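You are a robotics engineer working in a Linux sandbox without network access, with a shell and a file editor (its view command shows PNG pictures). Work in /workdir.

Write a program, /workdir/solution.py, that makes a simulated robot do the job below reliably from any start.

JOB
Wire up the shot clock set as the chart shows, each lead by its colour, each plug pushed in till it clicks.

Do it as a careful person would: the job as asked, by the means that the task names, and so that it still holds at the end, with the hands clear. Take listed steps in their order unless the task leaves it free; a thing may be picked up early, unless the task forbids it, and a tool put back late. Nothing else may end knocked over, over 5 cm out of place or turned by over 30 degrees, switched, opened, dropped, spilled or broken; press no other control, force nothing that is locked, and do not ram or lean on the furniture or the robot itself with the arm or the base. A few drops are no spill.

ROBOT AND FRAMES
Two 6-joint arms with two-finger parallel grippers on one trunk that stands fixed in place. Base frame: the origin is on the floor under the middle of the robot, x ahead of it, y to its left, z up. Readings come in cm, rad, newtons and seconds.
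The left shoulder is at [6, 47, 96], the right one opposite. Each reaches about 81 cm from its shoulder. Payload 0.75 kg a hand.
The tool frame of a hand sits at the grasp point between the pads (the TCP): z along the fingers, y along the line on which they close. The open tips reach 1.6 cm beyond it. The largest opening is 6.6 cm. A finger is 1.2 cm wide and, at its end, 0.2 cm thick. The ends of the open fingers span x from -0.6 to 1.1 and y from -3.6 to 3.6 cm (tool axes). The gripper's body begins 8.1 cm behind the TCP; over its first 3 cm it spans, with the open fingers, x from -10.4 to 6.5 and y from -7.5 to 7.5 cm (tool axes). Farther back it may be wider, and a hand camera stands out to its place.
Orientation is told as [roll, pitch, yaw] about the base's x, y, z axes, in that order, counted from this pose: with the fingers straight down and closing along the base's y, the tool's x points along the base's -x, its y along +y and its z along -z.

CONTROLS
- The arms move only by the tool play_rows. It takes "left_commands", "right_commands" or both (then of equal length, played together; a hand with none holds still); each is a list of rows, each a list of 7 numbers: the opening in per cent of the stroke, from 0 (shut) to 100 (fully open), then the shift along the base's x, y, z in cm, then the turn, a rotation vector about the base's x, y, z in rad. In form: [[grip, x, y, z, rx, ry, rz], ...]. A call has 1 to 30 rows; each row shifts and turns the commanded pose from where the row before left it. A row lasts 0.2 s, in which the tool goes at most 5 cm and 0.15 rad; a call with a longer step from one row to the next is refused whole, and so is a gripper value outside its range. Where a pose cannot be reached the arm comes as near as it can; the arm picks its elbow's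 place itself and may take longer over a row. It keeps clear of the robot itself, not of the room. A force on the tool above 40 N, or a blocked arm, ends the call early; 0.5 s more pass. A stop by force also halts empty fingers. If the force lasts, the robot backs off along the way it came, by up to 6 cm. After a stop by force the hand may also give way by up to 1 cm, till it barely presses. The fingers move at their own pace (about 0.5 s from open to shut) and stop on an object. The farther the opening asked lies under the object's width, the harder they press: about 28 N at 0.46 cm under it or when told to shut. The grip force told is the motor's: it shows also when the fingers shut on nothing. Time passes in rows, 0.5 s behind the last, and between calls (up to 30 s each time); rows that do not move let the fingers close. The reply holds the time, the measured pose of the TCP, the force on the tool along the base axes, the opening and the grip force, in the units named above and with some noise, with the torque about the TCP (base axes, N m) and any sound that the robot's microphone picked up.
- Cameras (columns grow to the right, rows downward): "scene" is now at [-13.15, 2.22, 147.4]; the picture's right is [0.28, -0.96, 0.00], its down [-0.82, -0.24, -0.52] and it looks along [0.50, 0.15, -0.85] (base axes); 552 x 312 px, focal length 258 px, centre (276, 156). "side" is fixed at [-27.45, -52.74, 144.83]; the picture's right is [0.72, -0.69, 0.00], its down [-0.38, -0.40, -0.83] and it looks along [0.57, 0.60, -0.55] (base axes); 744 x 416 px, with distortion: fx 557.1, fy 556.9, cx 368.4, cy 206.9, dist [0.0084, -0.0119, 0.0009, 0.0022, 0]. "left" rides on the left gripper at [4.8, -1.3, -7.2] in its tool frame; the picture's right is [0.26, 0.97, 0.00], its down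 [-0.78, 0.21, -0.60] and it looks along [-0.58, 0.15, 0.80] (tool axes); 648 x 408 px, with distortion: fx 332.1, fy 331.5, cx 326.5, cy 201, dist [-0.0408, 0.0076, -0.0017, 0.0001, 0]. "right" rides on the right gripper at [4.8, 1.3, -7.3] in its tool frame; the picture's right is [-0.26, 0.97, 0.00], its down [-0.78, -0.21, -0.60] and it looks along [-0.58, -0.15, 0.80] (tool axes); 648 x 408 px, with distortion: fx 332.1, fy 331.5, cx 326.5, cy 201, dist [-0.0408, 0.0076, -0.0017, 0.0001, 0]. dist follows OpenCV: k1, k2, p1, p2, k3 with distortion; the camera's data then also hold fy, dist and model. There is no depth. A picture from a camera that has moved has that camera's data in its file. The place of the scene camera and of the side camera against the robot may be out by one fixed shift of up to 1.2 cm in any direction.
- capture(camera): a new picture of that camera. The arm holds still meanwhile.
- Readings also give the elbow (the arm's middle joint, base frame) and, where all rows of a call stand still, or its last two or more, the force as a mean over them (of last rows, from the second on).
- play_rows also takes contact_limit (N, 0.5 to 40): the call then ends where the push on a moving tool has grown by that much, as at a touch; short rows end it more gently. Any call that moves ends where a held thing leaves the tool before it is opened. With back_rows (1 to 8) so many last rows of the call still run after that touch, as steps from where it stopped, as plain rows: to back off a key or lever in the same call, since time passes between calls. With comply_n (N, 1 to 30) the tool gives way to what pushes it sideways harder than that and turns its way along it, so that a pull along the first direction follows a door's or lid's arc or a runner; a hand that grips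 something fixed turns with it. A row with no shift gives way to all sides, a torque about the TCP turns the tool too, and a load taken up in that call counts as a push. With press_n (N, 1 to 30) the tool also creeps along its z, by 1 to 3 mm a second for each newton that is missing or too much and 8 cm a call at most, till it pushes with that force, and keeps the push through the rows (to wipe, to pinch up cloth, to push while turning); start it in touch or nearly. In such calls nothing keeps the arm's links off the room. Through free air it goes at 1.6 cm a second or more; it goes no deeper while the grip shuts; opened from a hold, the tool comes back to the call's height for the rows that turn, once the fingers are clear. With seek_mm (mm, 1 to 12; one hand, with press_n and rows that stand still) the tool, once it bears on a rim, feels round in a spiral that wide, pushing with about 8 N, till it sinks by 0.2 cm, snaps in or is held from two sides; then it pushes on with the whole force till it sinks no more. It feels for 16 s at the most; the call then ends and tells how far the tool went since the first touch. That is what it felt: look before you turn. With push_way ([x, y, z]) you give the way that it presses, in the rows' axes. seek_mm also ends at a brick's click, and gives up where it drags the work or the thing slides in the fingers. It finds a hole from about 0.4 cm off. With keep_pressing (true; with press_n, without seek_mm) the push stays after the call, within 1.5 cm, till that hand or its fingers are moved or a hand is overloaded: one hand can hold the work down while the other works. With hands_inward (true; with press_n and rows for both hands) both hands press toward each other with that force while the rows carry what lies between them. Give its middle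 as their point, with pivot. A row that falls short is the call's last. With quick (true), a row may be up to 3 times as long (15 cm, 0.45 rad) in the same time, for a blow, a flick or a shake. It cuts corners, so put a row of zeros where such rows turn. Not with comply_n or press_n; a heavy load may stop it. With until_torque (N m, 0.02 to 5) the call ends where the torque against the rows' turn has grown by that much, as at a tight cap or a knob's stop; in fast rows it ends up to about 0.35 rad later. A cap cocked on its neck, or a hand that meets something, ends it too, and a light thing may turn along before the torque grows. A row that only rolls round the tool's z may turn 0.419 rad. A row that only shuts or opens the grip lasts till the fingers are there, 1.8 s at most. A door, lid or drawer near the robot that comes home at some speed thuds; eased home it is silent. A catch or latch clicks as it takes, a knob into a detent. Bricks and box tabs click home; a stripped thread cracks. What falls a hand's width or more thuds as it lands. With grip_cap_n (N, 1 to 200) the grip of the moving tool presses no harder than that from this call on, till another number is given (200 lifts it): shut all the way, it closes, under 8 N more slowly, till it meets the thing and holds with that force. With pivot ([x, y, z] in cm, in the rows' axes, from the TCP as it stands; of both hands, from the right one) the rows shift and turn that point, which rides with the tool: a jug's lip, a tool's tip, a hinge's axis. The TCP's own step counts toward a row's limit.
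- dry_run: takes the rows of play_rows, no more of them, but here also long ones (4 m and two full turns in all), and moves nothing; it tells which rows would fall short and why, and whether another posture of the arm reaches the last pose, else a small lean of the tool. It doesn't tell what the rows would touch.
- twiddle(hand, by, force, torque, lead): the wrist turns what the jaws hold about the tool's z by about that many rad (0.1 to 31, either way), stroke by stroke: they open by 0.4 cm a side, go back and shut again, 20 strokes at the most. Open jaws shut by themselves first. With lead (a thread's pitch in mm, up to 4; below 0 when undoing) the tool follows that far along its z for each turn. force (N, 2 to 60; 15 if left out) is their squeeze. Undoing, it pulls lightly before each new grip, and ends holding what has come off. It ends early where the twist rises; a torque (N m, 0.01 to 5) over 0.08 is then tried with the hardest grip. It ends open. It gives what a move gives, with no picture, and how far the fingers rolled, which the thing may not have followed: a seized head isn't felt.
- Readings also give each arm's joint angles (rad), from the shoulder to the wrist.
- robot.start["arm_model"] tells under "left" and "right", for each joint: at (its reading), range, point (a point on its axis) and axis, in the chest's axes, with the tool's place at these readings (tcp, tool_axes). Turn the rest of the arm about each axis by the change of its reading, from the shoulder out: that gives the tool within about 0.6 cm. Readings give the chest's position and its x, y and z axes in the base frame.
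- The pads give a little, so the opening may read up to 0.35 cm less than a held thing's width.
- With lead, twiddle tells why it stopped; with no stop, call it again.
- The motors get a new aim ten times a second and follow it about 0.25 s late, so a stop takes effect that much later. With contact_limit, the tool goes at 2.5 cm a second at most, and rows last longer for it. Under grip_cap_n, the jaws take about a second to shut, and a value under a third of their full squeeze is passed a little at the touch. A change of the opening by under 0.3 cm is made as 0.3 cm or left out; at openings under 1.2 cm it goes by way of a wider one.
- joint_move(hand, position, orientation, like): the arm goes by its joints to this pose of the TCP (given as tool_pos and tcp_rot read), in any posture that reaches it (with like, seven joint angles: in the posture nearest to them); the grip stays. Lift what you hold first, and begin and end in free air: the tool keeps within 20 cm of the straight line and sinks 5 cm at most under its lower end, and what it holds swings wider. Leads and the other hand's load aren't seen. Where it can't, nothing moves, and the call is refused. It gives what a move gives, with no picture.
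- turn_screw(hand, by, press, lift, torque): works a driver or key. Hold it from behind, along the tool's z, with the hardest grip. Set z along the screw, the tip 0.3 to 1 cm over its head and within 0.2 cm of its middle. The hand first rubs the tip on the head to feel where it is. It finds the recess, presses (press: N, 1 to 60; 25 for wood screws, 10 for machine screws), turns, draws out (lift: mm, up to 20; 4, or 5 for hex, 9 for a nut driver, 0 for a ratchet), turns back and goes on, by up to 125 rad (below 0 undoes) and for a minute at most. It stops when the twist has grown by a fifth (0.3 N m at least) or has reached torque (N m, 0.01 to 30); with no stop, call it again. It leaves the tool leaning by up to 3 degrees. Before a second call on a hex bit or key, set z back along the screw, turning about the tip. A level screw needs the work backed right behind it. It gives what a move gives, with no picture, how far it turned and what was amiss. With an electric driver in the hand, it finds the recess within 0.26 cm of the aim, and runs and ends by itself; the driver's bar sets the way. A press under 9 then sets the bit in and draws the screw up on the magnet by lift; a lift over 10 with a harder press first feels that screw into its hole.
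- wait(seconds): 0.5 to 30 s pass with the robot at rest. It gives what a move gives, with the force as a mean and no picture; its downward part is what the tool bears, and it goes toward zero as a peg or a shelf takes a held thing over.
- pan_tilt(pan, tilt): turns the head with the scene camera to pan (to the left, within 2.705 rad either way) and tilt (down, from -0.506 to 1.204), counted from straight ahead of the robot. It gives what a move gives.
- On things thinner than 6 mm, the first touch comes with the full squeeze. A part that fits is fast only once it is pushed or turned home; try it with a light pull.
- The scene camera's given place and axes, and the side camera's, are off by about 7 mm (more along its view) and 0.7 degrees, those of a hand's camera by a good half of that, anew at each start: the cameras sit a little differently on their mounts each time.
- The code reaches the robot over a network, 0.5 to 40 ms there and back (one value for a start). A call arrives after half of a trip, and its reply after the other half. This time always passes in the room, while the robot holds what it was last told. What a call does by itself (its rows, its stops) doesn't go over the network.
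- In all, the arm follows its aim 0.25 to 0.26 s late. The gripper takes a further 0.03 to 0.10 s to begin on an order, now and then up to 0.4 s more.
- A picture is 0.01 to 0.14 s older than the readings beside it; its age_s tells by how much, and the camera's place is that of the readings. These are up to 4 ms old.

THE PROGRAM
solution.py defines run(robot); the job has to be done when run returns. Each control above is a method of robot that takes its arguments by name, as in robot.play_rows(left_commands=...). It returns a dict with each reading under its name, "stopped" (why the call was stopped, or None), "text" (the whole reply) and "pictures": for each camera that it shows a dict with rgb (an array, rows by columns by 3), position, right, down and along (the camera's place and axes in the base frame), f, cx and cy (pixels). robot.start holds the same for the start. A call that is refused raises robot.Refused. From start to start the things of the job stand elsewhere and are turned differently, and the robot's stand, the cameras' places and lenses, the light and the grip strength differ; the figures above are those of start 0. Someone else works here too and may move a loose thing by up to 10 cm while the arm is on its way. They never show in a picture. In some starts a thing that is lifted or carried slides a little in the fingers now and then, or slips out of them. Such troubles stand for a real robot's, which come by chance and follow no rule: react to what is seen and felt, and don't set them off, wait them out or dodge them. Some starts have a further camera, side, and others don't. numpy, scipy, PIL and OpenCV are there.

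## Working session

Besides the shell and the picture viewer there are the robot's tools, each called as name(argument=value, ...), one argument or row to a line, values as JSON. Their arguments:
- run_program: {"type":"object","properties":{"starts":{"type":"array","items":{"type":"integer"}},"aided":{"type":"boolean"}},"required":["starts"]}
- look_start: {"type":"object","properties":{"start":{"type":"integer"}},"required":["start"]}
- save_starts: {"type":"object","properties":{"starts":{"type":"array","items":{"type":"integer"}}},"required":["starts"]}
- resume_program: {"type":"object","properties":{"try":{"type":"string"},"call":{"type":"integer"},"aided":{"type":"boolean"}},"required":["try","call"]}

Start 0 reads:
time_s: 0.0
left_tool_pos: [28.26, 39.59, 108.13]
left_tcp_rot: [0.001, 0.012, 0.0]
left_force: [0.1, 0.4, 0.0]
left_torque: [0.03, 0.0, 0.0]
left_gripper_width: 6.6
left_grip_force: 0.1
left_joint angles: [0.319, -0.401, 0.0, 1.901, 0.002, 1.656, 0.319]
left_elbow: [0.11, 48.98, 125.88]
right_tool_pos: [39.46, -46.85, 103.45]
right_tcp_rot: [0.002, 0.016, 0.002]
right_force: [-0.5, -0.2, 0.6]
right_torque: [0.0, -0.05, 0.01]
right_gripper_width: 6.6
right_grip_force: 0.1
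right_joint angles: [0.002, -0.066, 0.0, 1.735, 0.002, 1.491, 0.0]
right_elbow: [9.91, -47.0, 126.3]
chest position: [-0.01, -0.0, 96.0]
chest axes: [[1.0, 0.0, 0.0], [0.0, 1.0, 0.0], [0.0, 0.0, 1.0]]
head pan, tilt: [0.286, 1.023]
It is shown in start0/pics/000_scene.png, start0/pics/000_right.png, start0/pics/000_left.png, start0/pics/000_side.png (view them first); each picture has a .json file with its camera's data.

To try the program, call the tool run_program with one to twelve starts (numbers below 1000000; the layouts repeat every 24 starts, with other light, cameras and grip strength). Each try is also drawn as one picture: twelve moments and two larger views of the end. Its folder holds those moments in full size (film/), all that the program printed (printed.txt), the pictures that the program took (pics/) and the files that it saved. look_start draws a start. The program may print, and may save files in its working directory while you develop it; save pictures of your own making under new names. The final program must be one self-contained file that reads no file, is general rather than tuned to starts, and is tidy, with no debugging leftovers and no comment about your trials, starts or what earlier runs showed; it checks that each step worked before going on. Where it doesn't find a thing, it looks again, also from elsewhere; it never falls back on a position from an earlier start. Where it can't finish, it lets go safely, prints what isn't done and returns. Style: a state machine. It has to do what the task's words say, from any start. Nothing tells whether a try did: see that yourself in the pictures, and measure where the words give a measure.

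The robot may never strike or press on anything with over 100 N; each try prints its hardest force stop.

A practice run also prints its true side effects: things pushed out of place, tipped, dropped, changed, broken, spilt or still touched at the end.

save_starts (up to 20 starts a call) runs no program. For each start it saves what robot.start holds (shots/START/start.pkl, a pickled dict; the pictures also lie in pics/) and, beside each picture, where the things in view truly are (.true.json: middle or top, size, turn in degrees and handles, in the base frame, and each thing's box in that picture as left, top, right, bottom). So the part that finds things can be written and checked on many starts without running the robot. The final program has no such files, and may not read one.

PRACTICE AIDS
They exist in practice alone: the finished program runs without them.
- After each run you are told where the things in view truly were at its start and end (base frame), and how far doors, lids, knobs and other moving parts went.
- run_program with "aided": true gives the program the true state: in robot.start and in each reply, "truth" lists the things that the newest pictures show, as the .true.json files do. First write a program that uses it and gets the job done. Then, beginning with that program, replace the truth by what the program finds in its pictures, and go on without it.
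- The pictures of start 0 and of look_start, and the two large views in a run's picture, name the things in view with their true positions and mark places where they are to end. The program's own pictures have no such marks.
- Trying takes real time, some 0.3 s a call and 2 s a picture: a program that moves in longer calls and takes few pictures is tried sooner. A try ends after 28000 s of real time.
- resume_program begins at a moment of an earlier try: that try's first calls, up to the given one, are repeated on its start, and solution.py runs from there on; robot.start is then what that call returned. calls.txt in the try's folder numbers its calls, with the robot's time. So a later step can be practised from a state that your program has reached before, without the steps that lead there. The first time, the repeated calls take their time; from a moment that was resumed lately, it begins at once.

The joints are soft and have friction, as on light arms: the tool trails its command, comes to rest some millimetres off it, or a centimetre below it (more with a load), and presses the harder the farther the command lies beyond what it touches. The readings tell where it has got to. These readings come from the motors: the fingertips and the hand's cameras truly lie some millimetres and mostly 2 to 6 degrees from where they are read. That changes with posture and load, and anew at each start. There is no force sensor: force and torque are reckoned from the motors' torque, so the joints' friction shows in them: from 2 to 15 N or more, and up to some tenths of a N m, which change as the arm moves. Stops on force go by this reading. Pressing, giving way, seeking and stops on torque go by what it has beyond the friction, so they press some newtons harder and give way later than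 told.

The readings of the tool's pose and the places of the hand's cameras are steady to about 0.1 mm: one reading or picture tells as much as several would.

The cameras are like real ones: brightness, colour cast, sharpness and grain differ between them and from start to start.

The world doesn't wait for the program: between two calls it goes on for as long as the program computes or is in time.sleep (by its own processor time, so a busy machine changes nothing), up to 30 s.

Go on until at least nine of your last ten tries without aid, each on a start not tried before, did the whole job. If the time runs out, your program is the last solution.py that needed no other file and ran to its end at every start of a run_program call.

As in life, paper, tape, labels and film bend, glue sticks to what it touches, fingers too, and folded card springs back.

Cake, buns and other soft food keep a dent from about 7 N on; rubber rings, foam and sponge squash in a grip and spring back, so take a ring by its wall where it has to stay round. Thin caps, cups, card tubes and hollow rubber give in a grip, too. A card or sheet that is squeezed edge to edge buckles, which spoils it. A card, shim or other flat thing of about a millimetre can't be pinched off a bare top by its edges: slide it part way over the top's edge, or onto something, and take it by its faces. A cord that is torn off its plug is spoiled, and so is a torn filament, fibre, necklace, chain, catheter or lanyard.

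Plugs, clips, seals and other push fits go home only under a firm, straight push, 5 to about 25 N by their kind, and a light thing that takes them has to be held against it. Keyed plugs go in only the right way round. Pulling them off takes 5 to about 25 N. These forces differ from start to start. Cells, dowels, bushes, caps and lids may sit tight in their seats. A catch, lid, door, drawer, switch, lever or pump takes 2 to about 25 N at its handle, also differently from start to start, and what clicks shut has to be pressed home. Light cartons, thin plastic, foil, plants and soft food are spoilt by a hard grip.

```bash
cd /workdir; ls -laR . | head -50; cat start0/pics/*.json
```

```text
.:
total 16
drwxr-xr-x  4 agent agent 4096 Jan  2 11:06 .
drwxr-xr-x 22 root  root  4096 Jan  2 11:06 ..
drwxr-xr-x  2 agent agent 4096 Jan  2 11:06 pics
drwxr-xr-x  3 agent agent 4096 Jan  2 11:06 start0

./pics:
total 8
drwxr-xr-x 2 agent agent 4096 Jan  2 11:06 .
drwxr-xr-x 4 agent agent 4096 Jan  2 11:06 ..

./start0:
total 12
drwxr-xr-x 3 agent agent 4096 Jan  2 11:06 .
drwxr-xr-x 4 agent agent 4096 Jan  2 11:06 ..
drwxr-xr-x 2 agent agent 4096 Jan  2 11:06 pics

./start0/pics:
total 1496
drwxr-xr-x 2 agent agent   4096 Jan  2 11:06 .
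drwxr-xr-x 3 agent agent   4096 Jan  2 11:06 ..
-rw-r--r-- 1 agent agent    274 Jan  1  1970 000_left.json
-rw-r--r-- 1 agent agent 391341 Jan  1  1970 000_left.png
-rw-r--r-- 1 agent agent    278 Jan  1  1970 000_right.json
-rw-r--r-- 1 agent agent 324817 Jan  1  1970 000_right.png
-rw-r--r-- 1 agent agent    195 Jan  1  1970 000_scene.json
-rw-r--r-- 1 agent agent 300534 Jan  1  1970 000_scene.png
-rw-r--r-- 1 agent agent    275 Jan  1  1970 000_side.json
-rw-r--r-- 1 agent agent 481374 Jan  1  1970 000_side.png
{"position": [23.47, 38.29, 115.41], "right": [-0.2565, 0.9666, 0.0046], "down": [0.7831, 0.2051, 0.587], "along": [0.5665, 0.1542, -0.8096], "f": 332.1, "cx": 326.5, "cy": 201.0, "fy": 331.5, "dist": [-0.0408, 0.0076, -0.0017, 0.0001, 0], "model": "radial", "age_s": 0.048}{"position": [34.83, -45.68, 110.68], "right": [0.2541, 0.9672, -0.0028], "down": [0.7863, -0.2049, 0.5829], "along": [0.5632, -0.1502, -0.8126], "f": 332.1, "cx": 326.5, "cy": 201.0, "fy": 331.5, "dist": [-0.0408, 0.0076, -0.0017, 0.0001, 0], "model": "radial", "age_s": 0.028}{"position": [-13.15, 2.22, 147.4], "right": [0.2815, -0.9596, 0.0], "down": [-0.8193, -0.2404, -0.5205], "along": [0.4995, 0.1465, -0.8538], "f": 257.9, "cx": 276.0, "cy": 156.0, "age_s": 0.042}{"position": [-27.45, -52.74, 144.83], "right": [0.7235, -0.6903, 0.0], "down": [-0.3824, -0.4008, -0.8325], "along": [0.5747, 0.6024, -0.554], "f": 557.1, "cx": 368.4, "cy": 206.9, "fy": 556.9, "dist": [0.0084, -0.0119, 0.0009, 0.0022, 0], "model": "radial", "age_s": 0.039}
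```

View /workdir/start0/pics/000_scene.png

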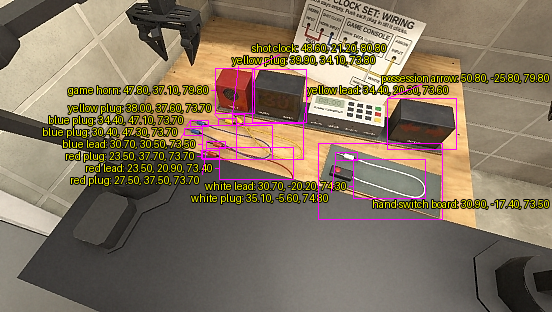

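View /workdir/start0/pics/000_right.png

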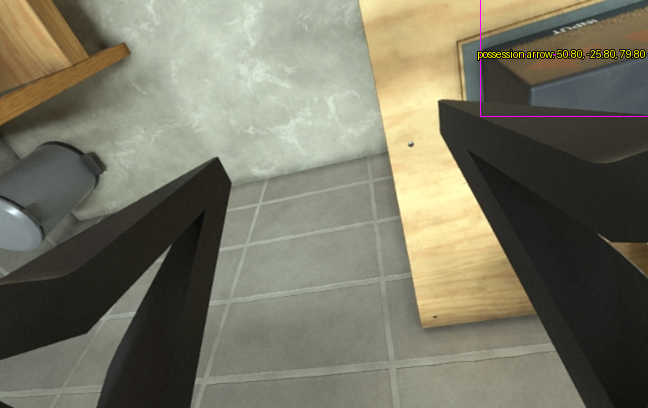

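View /workdir/start0/pics/000_left.png

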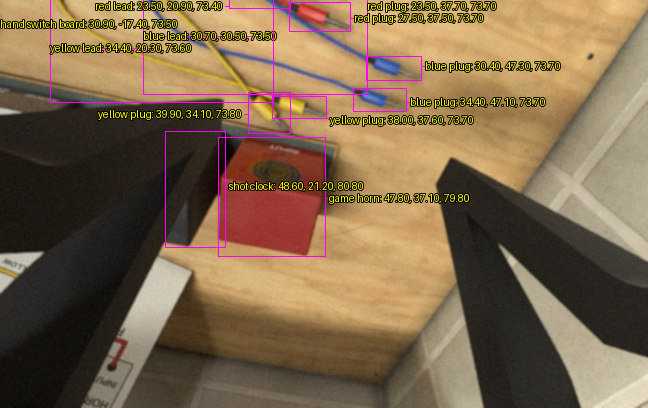

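View /workdir/start0/pics/000_side.png

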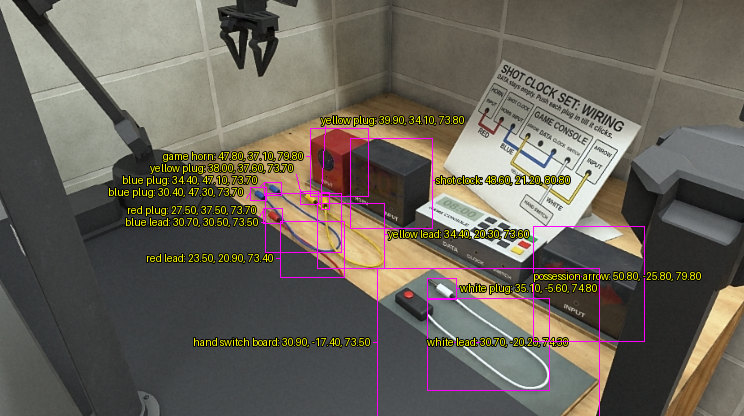

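save_starts(
  starts=[0,1,2,3,4,5,6,7,8,9,10,11,12,13,14,15,16,17,18,19],
)

```text
shots/0: start.pkl, pics/000_scene.true.json, pics/000_right.true.json, pics/000_left.true.json, pics/000_side.true.json
shots/1: start.pkl, pics/000_scene.true.json, pics/000_right.true.json, pics/000_left.true.json, pics/000_side.true.json
shots/2: start.pkl, pics/000_scene.true.json, pics/000_right.true.json, pics/000_left.true.json, pics/000_side.true.json
shots/3: start.pkl, pics/000_scene.true.json, pics/000_right.true.json, pics/000_left.true.json, pics/000_side.true.json
shots/4: start.pkl, pics/000_scene.true.json, pics/000_right.true.json, pics/000_left.true.json, pics/000_side.true.json
shots/5: start.pkl, pics/000_scene.true.json, pics/000_right.true.json, pics/000_left.true.json, pics/000_side.true.json
shots/6: start.pkl, pics/000_scene.true.json, pics/000_right.true.json, pics/000_left.true.json, pics/000_side.true.json
shots/7: start.pkl, pics/000_scene.true.json, pics/000_right.true.json, pics/000_left.true.json, pics/000_side.true.json
shots/8: start.pkl, pics/000_scene.true.json, pics/000_right.true.json, pics/000_left.true.json, pics/000_side.true.json
shots/9: start.pkl, pics/000_scene.true.json, pics/000_right.true.json, pics/000_left.true.json, pics/000_side.true.json
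shots/10: start.pkl, pics/000_scene.true.json, pics/000_right.true.json, pics/000_left.true.json, pics/000_side.true.json
shots/11: start.pkl, pics/000_scene.true.json, pics/000_right.true.json, pics/000_left.true.json, pics/000_side.true.json
shots/12: start.pkl, pics/000_scene.true.json, pics/000_right.true.json, pics/000_left.true.json, pics/000_side.true.json
shots/13: start.pkl, pics/000_scene.true.json, pics/000_right.true.json, pics/000_left.true.json, pics/000_side.true.json
shots/14: start.pkl, pics/000_scene.true.json, pics/000_right.true.json, pics/000_left.true.json, pics/000_side.true.json
shots/15: start.pkl, pics/000_scene.true.json, pics/000_right.true.json, pics/000_left.true.json, pics/000_side.true.json
shots/16: start.pkl, pics/000_scene.true.json, pics/000_right.true.json, pics/000_left.true.json, pics/000_side.true.json
shots/17: start.pkl, pics/000_scene.true.json, pics/000_right.true.json, pics/000_left.true.json, pics/000_side.true.json
shots/18: start.pkl, pics/000_scene.true.json, pics/000_right.true.json, pics/000_left.true.json, pics/000_side.true.json
shots/19: start.pkl, pics/000_scene.true.json, pics/000_right.true.json, pics/000_left.true.json, pics/000_side.true.json
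```

save_starts(
  starts=[20,21,22,23,24,25,26,27,28,29,30,31,32,33,34,35,36,37,38,39],
)

```text
shots/20: start.pkl, pics/000_scene.true.json, pics/000_right.true.json, pics/000_left.true.json, pics/000_side.true.json
shots/21: start.pkl, pics/000_scene.true.json, pics/000_right.true.json, pics/000_left.true.json, pics/000_side.true.json
shots/22: start.pkl, pics/000_scene.true.json, pics/000_right.true.json, pics/000_left.true.json, pics/000_side.true.json
shots/23: start.pkl, pics/000_scene.true.json, pics/000_right.true.json, pics/000_left.true.json, pics/000_side.true.json
shots/24: start.pkl, pics/000_scene.true.json, pics/000_right.true.json, pics/000_left.true.json, pics/000_side.true.json
shots/25: start.pkl, pics/000_scene.true.json, pics/000_right.true.json, pics/000_left.true.json, pics/000_side.true.json
shots/26: start.pkl, pics/000_scene.true.json, pics/000_right.true.json, pics/000_left.true.json, pics/000_side.true.json
shots/27: start.pkl, pics/000_scene.true.json, pics/000_right.true.json, pics/000_left.true.json, pics/000_side.true.json
shots/28: start.pkl, pics/000_scene.true.json, pics/000_right.true.json, pics/000_left.true.json, pics/000_side.true.json
shots/29: start.pkl, pics/000_scene.true.json, pics/000_right.true.json, pics/000_left.true.json, pics/000_side.true.json
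shots/30: start.pkl, pics/000_scene.true.json, pics/000_right.true.json, pics/000_left.true.json, pics/000_side.true.json
shots/31: start.pkl, pics/000_scene.true.json, pics/000_right.true.json, pics/000_left.true.json, pics/000_side.true.json
shots/32: start.pkl, pics/000_scene.true.json, pics/000_right.true.json, pics/000_left.true.json, pics/000_side.true.json
shots/33: start.pkl, pics/000_scene.true.json, pics/000_right.true.json, pics/000_left.true.json, pics/000_side.true.json
shots/34: start.pkl, pics/000_scene.true.json, pics/000_right.true.json, pics/000_left.true.json, pics/000_side.true.json
shots/35: start.pkl, pics/000_scene.true.json, pics/000_right.true.json, pics/000_left.true.json, pics/000_side.true.json
shots/36: start.pkl, pics/000_scene.true.json, pics/000_right.true.json, pics/000_left.true.json, pics/000_side.true.json
shots/37: start.pkl, pics/000_scene.true.json, pics/000_right.true.json, pics/000_left.true.json, pics/000_side.true.json
shots/38: start.pkl, pics/000_scene.true.json, pics/000_right.true.json, pics/000_left.true.json, pics/000_side.true.json
shots/39: start.pkl, pics/000_scene.true.json, pics/000_right.true.json, pics/000_left.true.json, pics/000_side.true.json
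```

```bash
cd /workdir; ls shots/0 shots/0/pics; cat shots/0/pics/000_scene.true.json; echo; cat shots/0/pics/000_side.true.json; python3 -c "
import pickle
d=pickle.load(open('shots/0/start.pkl','rb'))
for k,v in d.items():
    if k=='pictures':
        for c,p in v.items(): print(c,{a:(b if a!='rgb' else b.shape) for a,b in p.items()})
    else: print(k,v)
"; nproc; free -g; python3 -V; pip list 2>/dev/null
```

```text
shots/0:
pics
start.pkl

shots/0/pics:
000_left.json
000_left.png
000_left.true.json
000_right.json
000_right.png
000_right.true.json
000_scene.json
000_scene.png
000_scene.true.json
000_side.json
000_side.png
000_side.true.json
{"time_s": 0.0, "things": [{"name": "blue lead", "centre": [30.7, 30.5, 73.5], "corners": [[27.4, 19.5, 73.6], [31.7, 19.2, 73.2], [34.3, 43.8, 73.7], [30.3, 44.0, 73.7]], "top_z": 74.0, "box": [202, 125, 272, 159]}, {"name": "blue plug", "centre": [30.4, 47.3, 73.7], "size": [1.4, 1.4, 7.0], "yaw": 26.0, "tilt": 90, "foot_top_z": [73.0, 74.4], "box": [184, 128, 202, 135]}, {"name": "blue plug", "centre": [34.4, 47.1, 73.7], "size": [1.4, 1.4, 7.0], "yaw": -22.0, "tilt": 90, "foot_top_z": [73.0, 74.4], "box": [190, 120, 208, 126]}, {"name": "red lead", "centre": [23.5, 20.9, 73.4], "corners": [[20.0, 10.0, 73.5], [24.2, 9.6, 73.2], [27.3, 34.2, 73.7], [23.3, 34.4, 73.7]], "top_z": 73.7, "box": [219, 147, 293, 179]}, {"name": "red plug", "centre": [23.5, 37.7, 73.7], "size": [1.4, 1.4, 7.0], "yaw": 7.0, "tilt": 90, "foot_top_z": [73.0, 74.4], "box": [201, 150, 219, 158]}, {"name": "red plug", "centre": [27.5, 37.5, 73.7], "size": [1.4, 1.4, 7.0], "yaw": -2.0, "tilt": 90, "foot_top_z": [73.0, 74.5], "box": [206, 141, 225, 148]}, {"name": "yellow lead", "centre": [34.4, 20.3, 73.6], "corners": [[30.3, 9.6, 73.9], [34.5, 9.1, 73.3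], [37.9, 34.3, 73.7], [37.9, 34.3, 73.7]], "top_z": 74.0, "box": [236, 123, 303, 159]}, {"name": "yellow plug", "centre": [39.9, 34.1, 73.8], "size": [1.4, 1.4, 7.0], "yaw": -51.0, "tilt": 87, "foot_top_z": [72.8, 74.7], "box": [232, 114, 244, 125]}, {"name": "yellow plug", "centre": [38.0, 37.6, 73.7], "size": [1.4, 1.4, 7.0], "yaw": 74.0, "tilt": 91, "foot_top_z": [73.0, 74.5], "box": [218, 118, 236, 125]}, {"name": "white lead", "centre": [30.7, -20.2, 74.3], "corners": [[27.8, -29.2, 74.3], [32.6, -29.5, 74.3], [34.9, -8.9, 74.8], [27.9, -8.5, 75.1]], "top_z": 75.1, "box": [353, 159, 425, 198]}, {"name": "white plug", "centre": [35.1, -5.6, 74.8], "size": [1.4, 1.4, 7.0], "yaw": -3.0, "tilt": 90, "foot_top_z": [74.0, 75.5], "box": [335, 152, 357, 160]}, {"name": "possession arrow", "centre": [50.8, -25.8, 79.8], "size": [16.0, 9.0, 11.5], "yaw": -87.0, "tilt": 0, "foot_top_z": [74.0, 85.5], "box": [387, 98, 456, 149]}, {"name": "game horn", "centre": [47.8, 37.1, 79.8], "size": [11.0, 9.0, 11.5], "yaw": -87.0, "tilt": 0, "foot_top_z": [74.0, 85.5], "box": [215, 68, 254, 113]}, {"name": "shot clock", "centre": [48.6, 21.2, 80.8], "size": [16.0, 9.0, 13.5], "yaw": -87.0, "tilt": 0, "foot_top_z": [74.0, 87.5], "box": [252, 69, 306, 122]}, {"name": "hand switch board", "centre": [30.9, -17.4, 73.5], "size": [36.0, 15.0, 1.0], "yaw": -93.0, "tilt": 0, "foot_top_z": [73.0, 74.0], "box": [318, 143, 442, 219]}]}
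{"time_s": 0.0, "things": [{"name": "blue lead", "centre": [30.7, 30.5, 73.5], "corners": [[27.4, 19.5, 73.6], [31.7, 19.2, 73.2], [34.3, 43.8, 73.7], [30.3, 44.0, 73.7]], "top_z": 74.0, "box": [265, 193, 341, 252]}, {"name": "blue plug", "centre": [30.4, 47.3, 73.7], "size": [1.4, 1.4, 7.0], "yaw": 26.0, "tilt": 90, "foot_top_z": [73.0, 74.4], "box": [250, 187, 266, 200]}, {"name": "blue plug", "centre": [34.4, 47.1, 73.7], "size": [1.4, 1.4, 7.0], "yaw": -22.0, "tilt": 90, "foot_top_z": [73.0, 74.4], "box": [264, 182, 281, 195]}, {"name": "red lead", "centre": [23.5, 20.9, 73.4], "corners": [[20.0, 10.0, 73.5], [24.2, 9.6, 73.2], [27.3, 34.2, 73.7], [23.3, 34.4, 73.7]], "top_z": 73.7, "box": [280, 221, 344, 277]}, {"name": "red plug", "centre": [23.5, 37.7, 73.7], "size": [1.4, 1.4, 7.0], "yaw": 7.0, "tilt": 90, "foot_top_z": [73.0, 74.4]}, {"name": "red plug", "centre": [27.5, 37.5, 73.7], "size": [1.4, 1.4, 7.0], "yaw": -2.0, "tilt": 90, "foot_top_z": [73.0, 74.5], "box": [263, 208, 282, 223]}, {"name": "yellow lead", "centre": [34.4, 20.3, 73.6], "corners": [[30.3, 9.6, 73.9], [34.5, 9.1, 73.3], [37.9, 34.3, 73.7], [37.9, 34.3, 73.7]], "top_z": 74.0, "box": [317, 203, 384, 268]}, {"name": "yellow plug", "centre": [39.9, 34.1, 73.8], "size": [1.4, 1.4, 7.0], "yaw": -51.0, "tilt": 87, "foot_top_z": [72.8, 74.7], "box": [321, 192, 329, 209]}, {"name": "yellow plug", "centre": [38.0, 37.6, 73.7], "size": [1.4, 1.4, 7.0], "yaw": 74.0, "tilt": 91, "foot_top_z": [73.0, 74.5], "box": [300, 191, 318, 204]}, {"name": "white lead", "centre": [30.7, -20.2, 74.3], "corners": [[27.8, -29.2, 74.3], [32.6, -29.5, 74.3], [34.9, -8.9, 74.8], [27.9, -8.5, 75.1]], "top_z": 75.1, "box": [427, 298, 549, 390]}, {"name": "white plug", "centre": [35.1, -5.6, 74.8], "size": [1.4, 1.4, 7.0],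 "yaw": -3.0, "tilt": 90, "foot_top_z": [74.0, 75.5], "box": [427, 278, 456, 299]}, {"name": "possession arrow", "centre": [50.8, -25.8, 79.8], "size": [16.0, 9.0, 11.5], "yaw": -87.0, "tilt": 0, "foot_top_z": [74.0, 85.5], "box": [533, 226, 644, 341]}, {"name": "game horn", "centre": [47.8, 37.1, 79.8], "size": [11.0, 9.0, 11.5], "yaw": -87.0, "tilt": 0, "foot_top_z": [74.0, 85.5], "box": [310, 128, 368, 196]}, {"name": "shot clock", "centre": [48.6, 21.2, 80.8], "size": [16.0, 9.0, 13.5], "yaw": -87.0, "tilt": 0, "foot_top_z": [74.0, 87.5], "box": [350, 138, 432, 228]}, {"name": "hand switch board", "centre": [30.9, -17.4, 73.5], "size": [36.0, 15.0, 1.0], "yaw": -93.0, "tilt": 0, "foot_top_z": [73.0, 74.0], "box": [377, 268, 599, 419]}]}stopped None
text time_s: 0.0
left_tool_pos: [28.26, 39.59, 108.13]
left_tcp_rot: [0.001, 0.012, 0.0]
left_force: [0.1, 0.4, 0.0]
left_torque: [0.03, 0.0, 0.0]
left_gripper_width: 6.6
left_grip_force: 0.1
left_joint angles: [0.319, -0.401, 0.0, 1.901, 0.002, 1.656, 0.319]
left_elbow: [0.11, 48.98, 125.88]
right_tool_pos: [39.46, -46.85, 103.45]
right_tcp_rot: [0.002, 0.016, 0.002]
right_force: [-0.5, -0.2, 0.6]
right_torque: [0.0, -0.05, 0.01]
right_gripper_width: 6.6
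right_grip_force: 0.1
right_joint angles: [0.002, -0.066, 0.0, 1.735, 0.002, 1.491, 0.0]
right_elbow: [9.91, -47.0, 126.3]
chest position: [-0.01, -0.0, 96.0]
chest axes: [[1.0, 0.0, 0.0], [0.0, 1.0, 0.0], [0.0, 0.0, 1.0]]
head pan, tilt: [0.286, 1.023]
time_s 0.0
left_tool_pos [28.26, 39.59, 108.13]
left_tcp_rot [0.001, 0.012, 0.0]
left_force [0.1, 0.4, 0.0]
left_torque [0.03, 0.0, 0.0]
left_gripper_width 6.6
left_grip_force 0.1
left_joint angles [0.319, -0.401, 0.0, 1.901, 0.002, 1.656, 0.319]
left_elbow [0.11, 48.98, 125.88]
right_tool_pos [39.46, -46.85, 103.45]
right_tcp_rot [0.002, 0.016, 0.002]
right_force [-0.5, -0.2, 0.6]
right_torque [0.0, -0.05, 0.01]
right_gripper_width 6.6
right_grip_force 0.1
right_joint angles [0.002, -0.066, 0.0, 1.735, 0.002, 1.491, 0.0]
right_elbow [9.91, -47.0, 126.3]
chest position [-0.01, -0.0, 96.0]
chest axes [[1.0, 0.0, 0.0], [0.0, 1.0, 0.0], [0.0, 0.0, 1.0]]
head pan, tilt [0.286, 1.023]
scene {'position': array([-13.15,   2.22, 147.4 ]), 'right': array([ 0.2815, -0.9596,  0.    ]), 'down': array([-0.8193, -0.2404, -0.5205]), 'along': array([ 0.4995,  0.1465, -0.8538]), 'f': 257.9, 'cx': 276.0, 'cy': 156.0, 'age_s': 0.042, 'rgb': (312, 552, 3)}
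right {'position': array([ 34.83, -45.68, 110.68]), 'right': array([ 0.2541,  0.9672, -0.0028]), 'down': array([ 0.7863, -0.2049,  0.5829]), 'along': array([ 0.5632, -0.1502, -0.8126]), 'f': 332.1, 'cx': 326.5, 'cy': 201.0, 'fy': 331.5, 'dist': array([-0.0408,  0.0076, -0.0017,  0.0001,  0.    ]), 'model': 'radial', 'age_s': 0.028, 'rgb': (408, 648, 3)}
left {'position': array([ 23.47,  38.29, 115.41]), 'right': array([-0.2565,  0.9666,  0.0046]), 'down': array([0.7831, 0.2051, 0.587 ]), 'along': array([ 0.5665,  0.1542, -0.8096]), 'f': 332.1, 'cx': 326.5, 'cy': 201.0, 'fy': 331.5, 'dist': array([-0.0408,  0.0076, -0.0017,  0.0001,  0.    ]), 'model': 'radial', 'age_s': 0.048, 'rgb': (408, 648, 3)}
side {'position': array([-27.45, -52.74, 144.83]), 'right': array([ 0.7235, -0.6903,  0.    ]), 'down': array([-0.3824, -0.4008, -0.8325]), 'along': array([ 0.5747,  0.6024, -0.554 ]), 'f': 557.1, 'cx': 368.4, 'cy': 206.9, 'fy': 556.9, 'dist': array([ 0.0084, -0.0119,  0.0009,  0.0022,  0.    ]), 'model': 'radial', 'age_s': 0.039, 'rgb': (416, 744, 3)}
arm_model {'left': {'at': [0.31974, -0.40108, 0.0, 1.89979, 0.00244, 1.65562, 0.31922], 'range': [[-3.05433, 3.05433], [-1.81514, 1.22173], [0.0, 0.0], [0.03491, 3.10669], [-3.05433, 3.05433], [-1.8326, 2.19911], [-3.05433, 3.05433]], 'point': [[6.0, 47.0, -4.8], [6.0, 47.0, 0.0], [6.0, 47.0, 0.0], [0.09, 48.96, 29.94], [19.02, 42.69, 31.38], [28.49, 39.55, 32.1], [28.36, 39.57, 21.63]], 'axis': [[0.0, 0.0, -1.0], [0.3143, 0.9493, 0.0], [0.0, 0.0, 0.0], [0.3143, 0.9493, 0.0], [-0.9469, 0.3135, -0.0719], [0.3145, 0.9493, -0.0025], [0.013, -0.0016, 0.9999]], 'slides': [False, False, False, False, False, False, False], 'tcp': [28.24, 39.59, 12.13], 'tool_axes': [[-0.9999, -0.0001, 0.0122], [0.0, 1.0, 0.0016], [-0.0122, 0.0016, -0.9999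]]}, 'right': {'at': [0.00244, -0.06667, 0.0, 1.73451, 0.00209, 1.49103, 0.00035], 'range': [[-3.05433, 3.05433], [-1.81514, 1.22173], [0.0, 0.0], [0.03491, 3.10669], [-3.05433, 3.05433], [-1.8326, 2.19911], [-3.05433, 3.05433]], 'point': [[6.0, -47.0, -4.81], [6.0, -47.0, 0.0], [6.0, -47.0, 0.0], [9.94, -46.99, 30.33], [29.85, -46.94, 28.39], [39.8, -46.92, 27.43], [39.62, -46.89, 16.95]], 'axis': [[0.0, 0.0, 1.0], [-0.0025, 1.0, 0.0], [0.0, 0.0, 0.0], [-0.0025, 1.0, 0.0], [0.9953, 0.0025, -0.0968], [-0.0023, 1.0, 0.0022], [-0.0173, 0.0021, -0.9998]], 'slides': [False, False, False, False, False, False, False], 'tcp': [39.46, -46.87, 7.45], 'tool_axes': [[-0.9999, -0.0012, 0.0165], [-0.0011, 1.0, 0.0021], [-0.0165, 0.0021, -0.9999]]}}
2
               total        used        free      shared  buff/cache   available
Mem:               3           0           3           0           0           3
Swap:              0           0           0
Python 3.13.15
```

```bash
cd /workdir; python3 -c "
import numpy, scipy, cv2, PIL; print(numpy.__version__, scipy.__version__, cv2.__version__, PIL.__version__)
"; python3 -c "import torch" ; python3 -c "import sklearn"; python3 -c "import matplotlib"; python3 -c "import skimage"; which gcc g++ cc; ls /usr/share/fonts -R | head -30; mkdir -p dev; cat > dev/m.py <<'E'
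import pickle, numpy as np, cv2
def st(i): return pickle.load(open(f'/workdir/shots/{i}/start.pkl','rb'))
for name,cam,sc in (('side','side',1),('scene','scene',1.35)):
  for k in range(4):
    ims=[]
    for i in range(6*k,6*k+6):
        p=st(i)['pictures'][cam]['rgb'][:,:,::-1]
        p=cv2.resize(p,(744,416),interpolation=cv2.INTER_CUBIC)
        cv2.putText(p,str(i),(5,20),0,0.7,(0,255,255),2)
        ims.append(p)
    cv2.imwrite(f'/workdir/dev/{name}{k}.png',np.vstack([np.hstack(ims[j:j+2]) for j in (0,2,4)]))
E
python3 dev/m.py
```

```text
2.3.5 1.16.1 4.12.0 12.3.0Traceback (most recent call last):
  File "<string>", line 1, in <module>
    import torch
ModuleNotFoundError: No module named 'torch'
Traceback (most recent call last):
  File "<string>", line 1, in <module>
    import sklearn
ModuleNotFoundError: No module named 'sklearn'
Traceback (most recent call last):
  File "<string>", line 1, in <module>
    import matplotlib
ModuleNotFoundError: No module named 'matplotlib'
Traceback (most recent call last):
  File "<string>", line 1, in <module>
    import skimage
ModuleNotFoundError: No module named 'skimage'
which: no gcc in (/usr/local/sbin:/usr/local/bin:/usr/sbin:/usr/bin:/sbin:/bin)
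which: no g++ in (/usr/local/sbin:/usr/local/bin:/usr/sbin:/usr/bin:/sbin:/bin)
which: no cc in (/usr/local/sbin:/usr/local/bin:/usr/sbin:/usr/bin:/sbin:/bin)
ls: cannot access '/usr/share/fonts': No such file or directory
```

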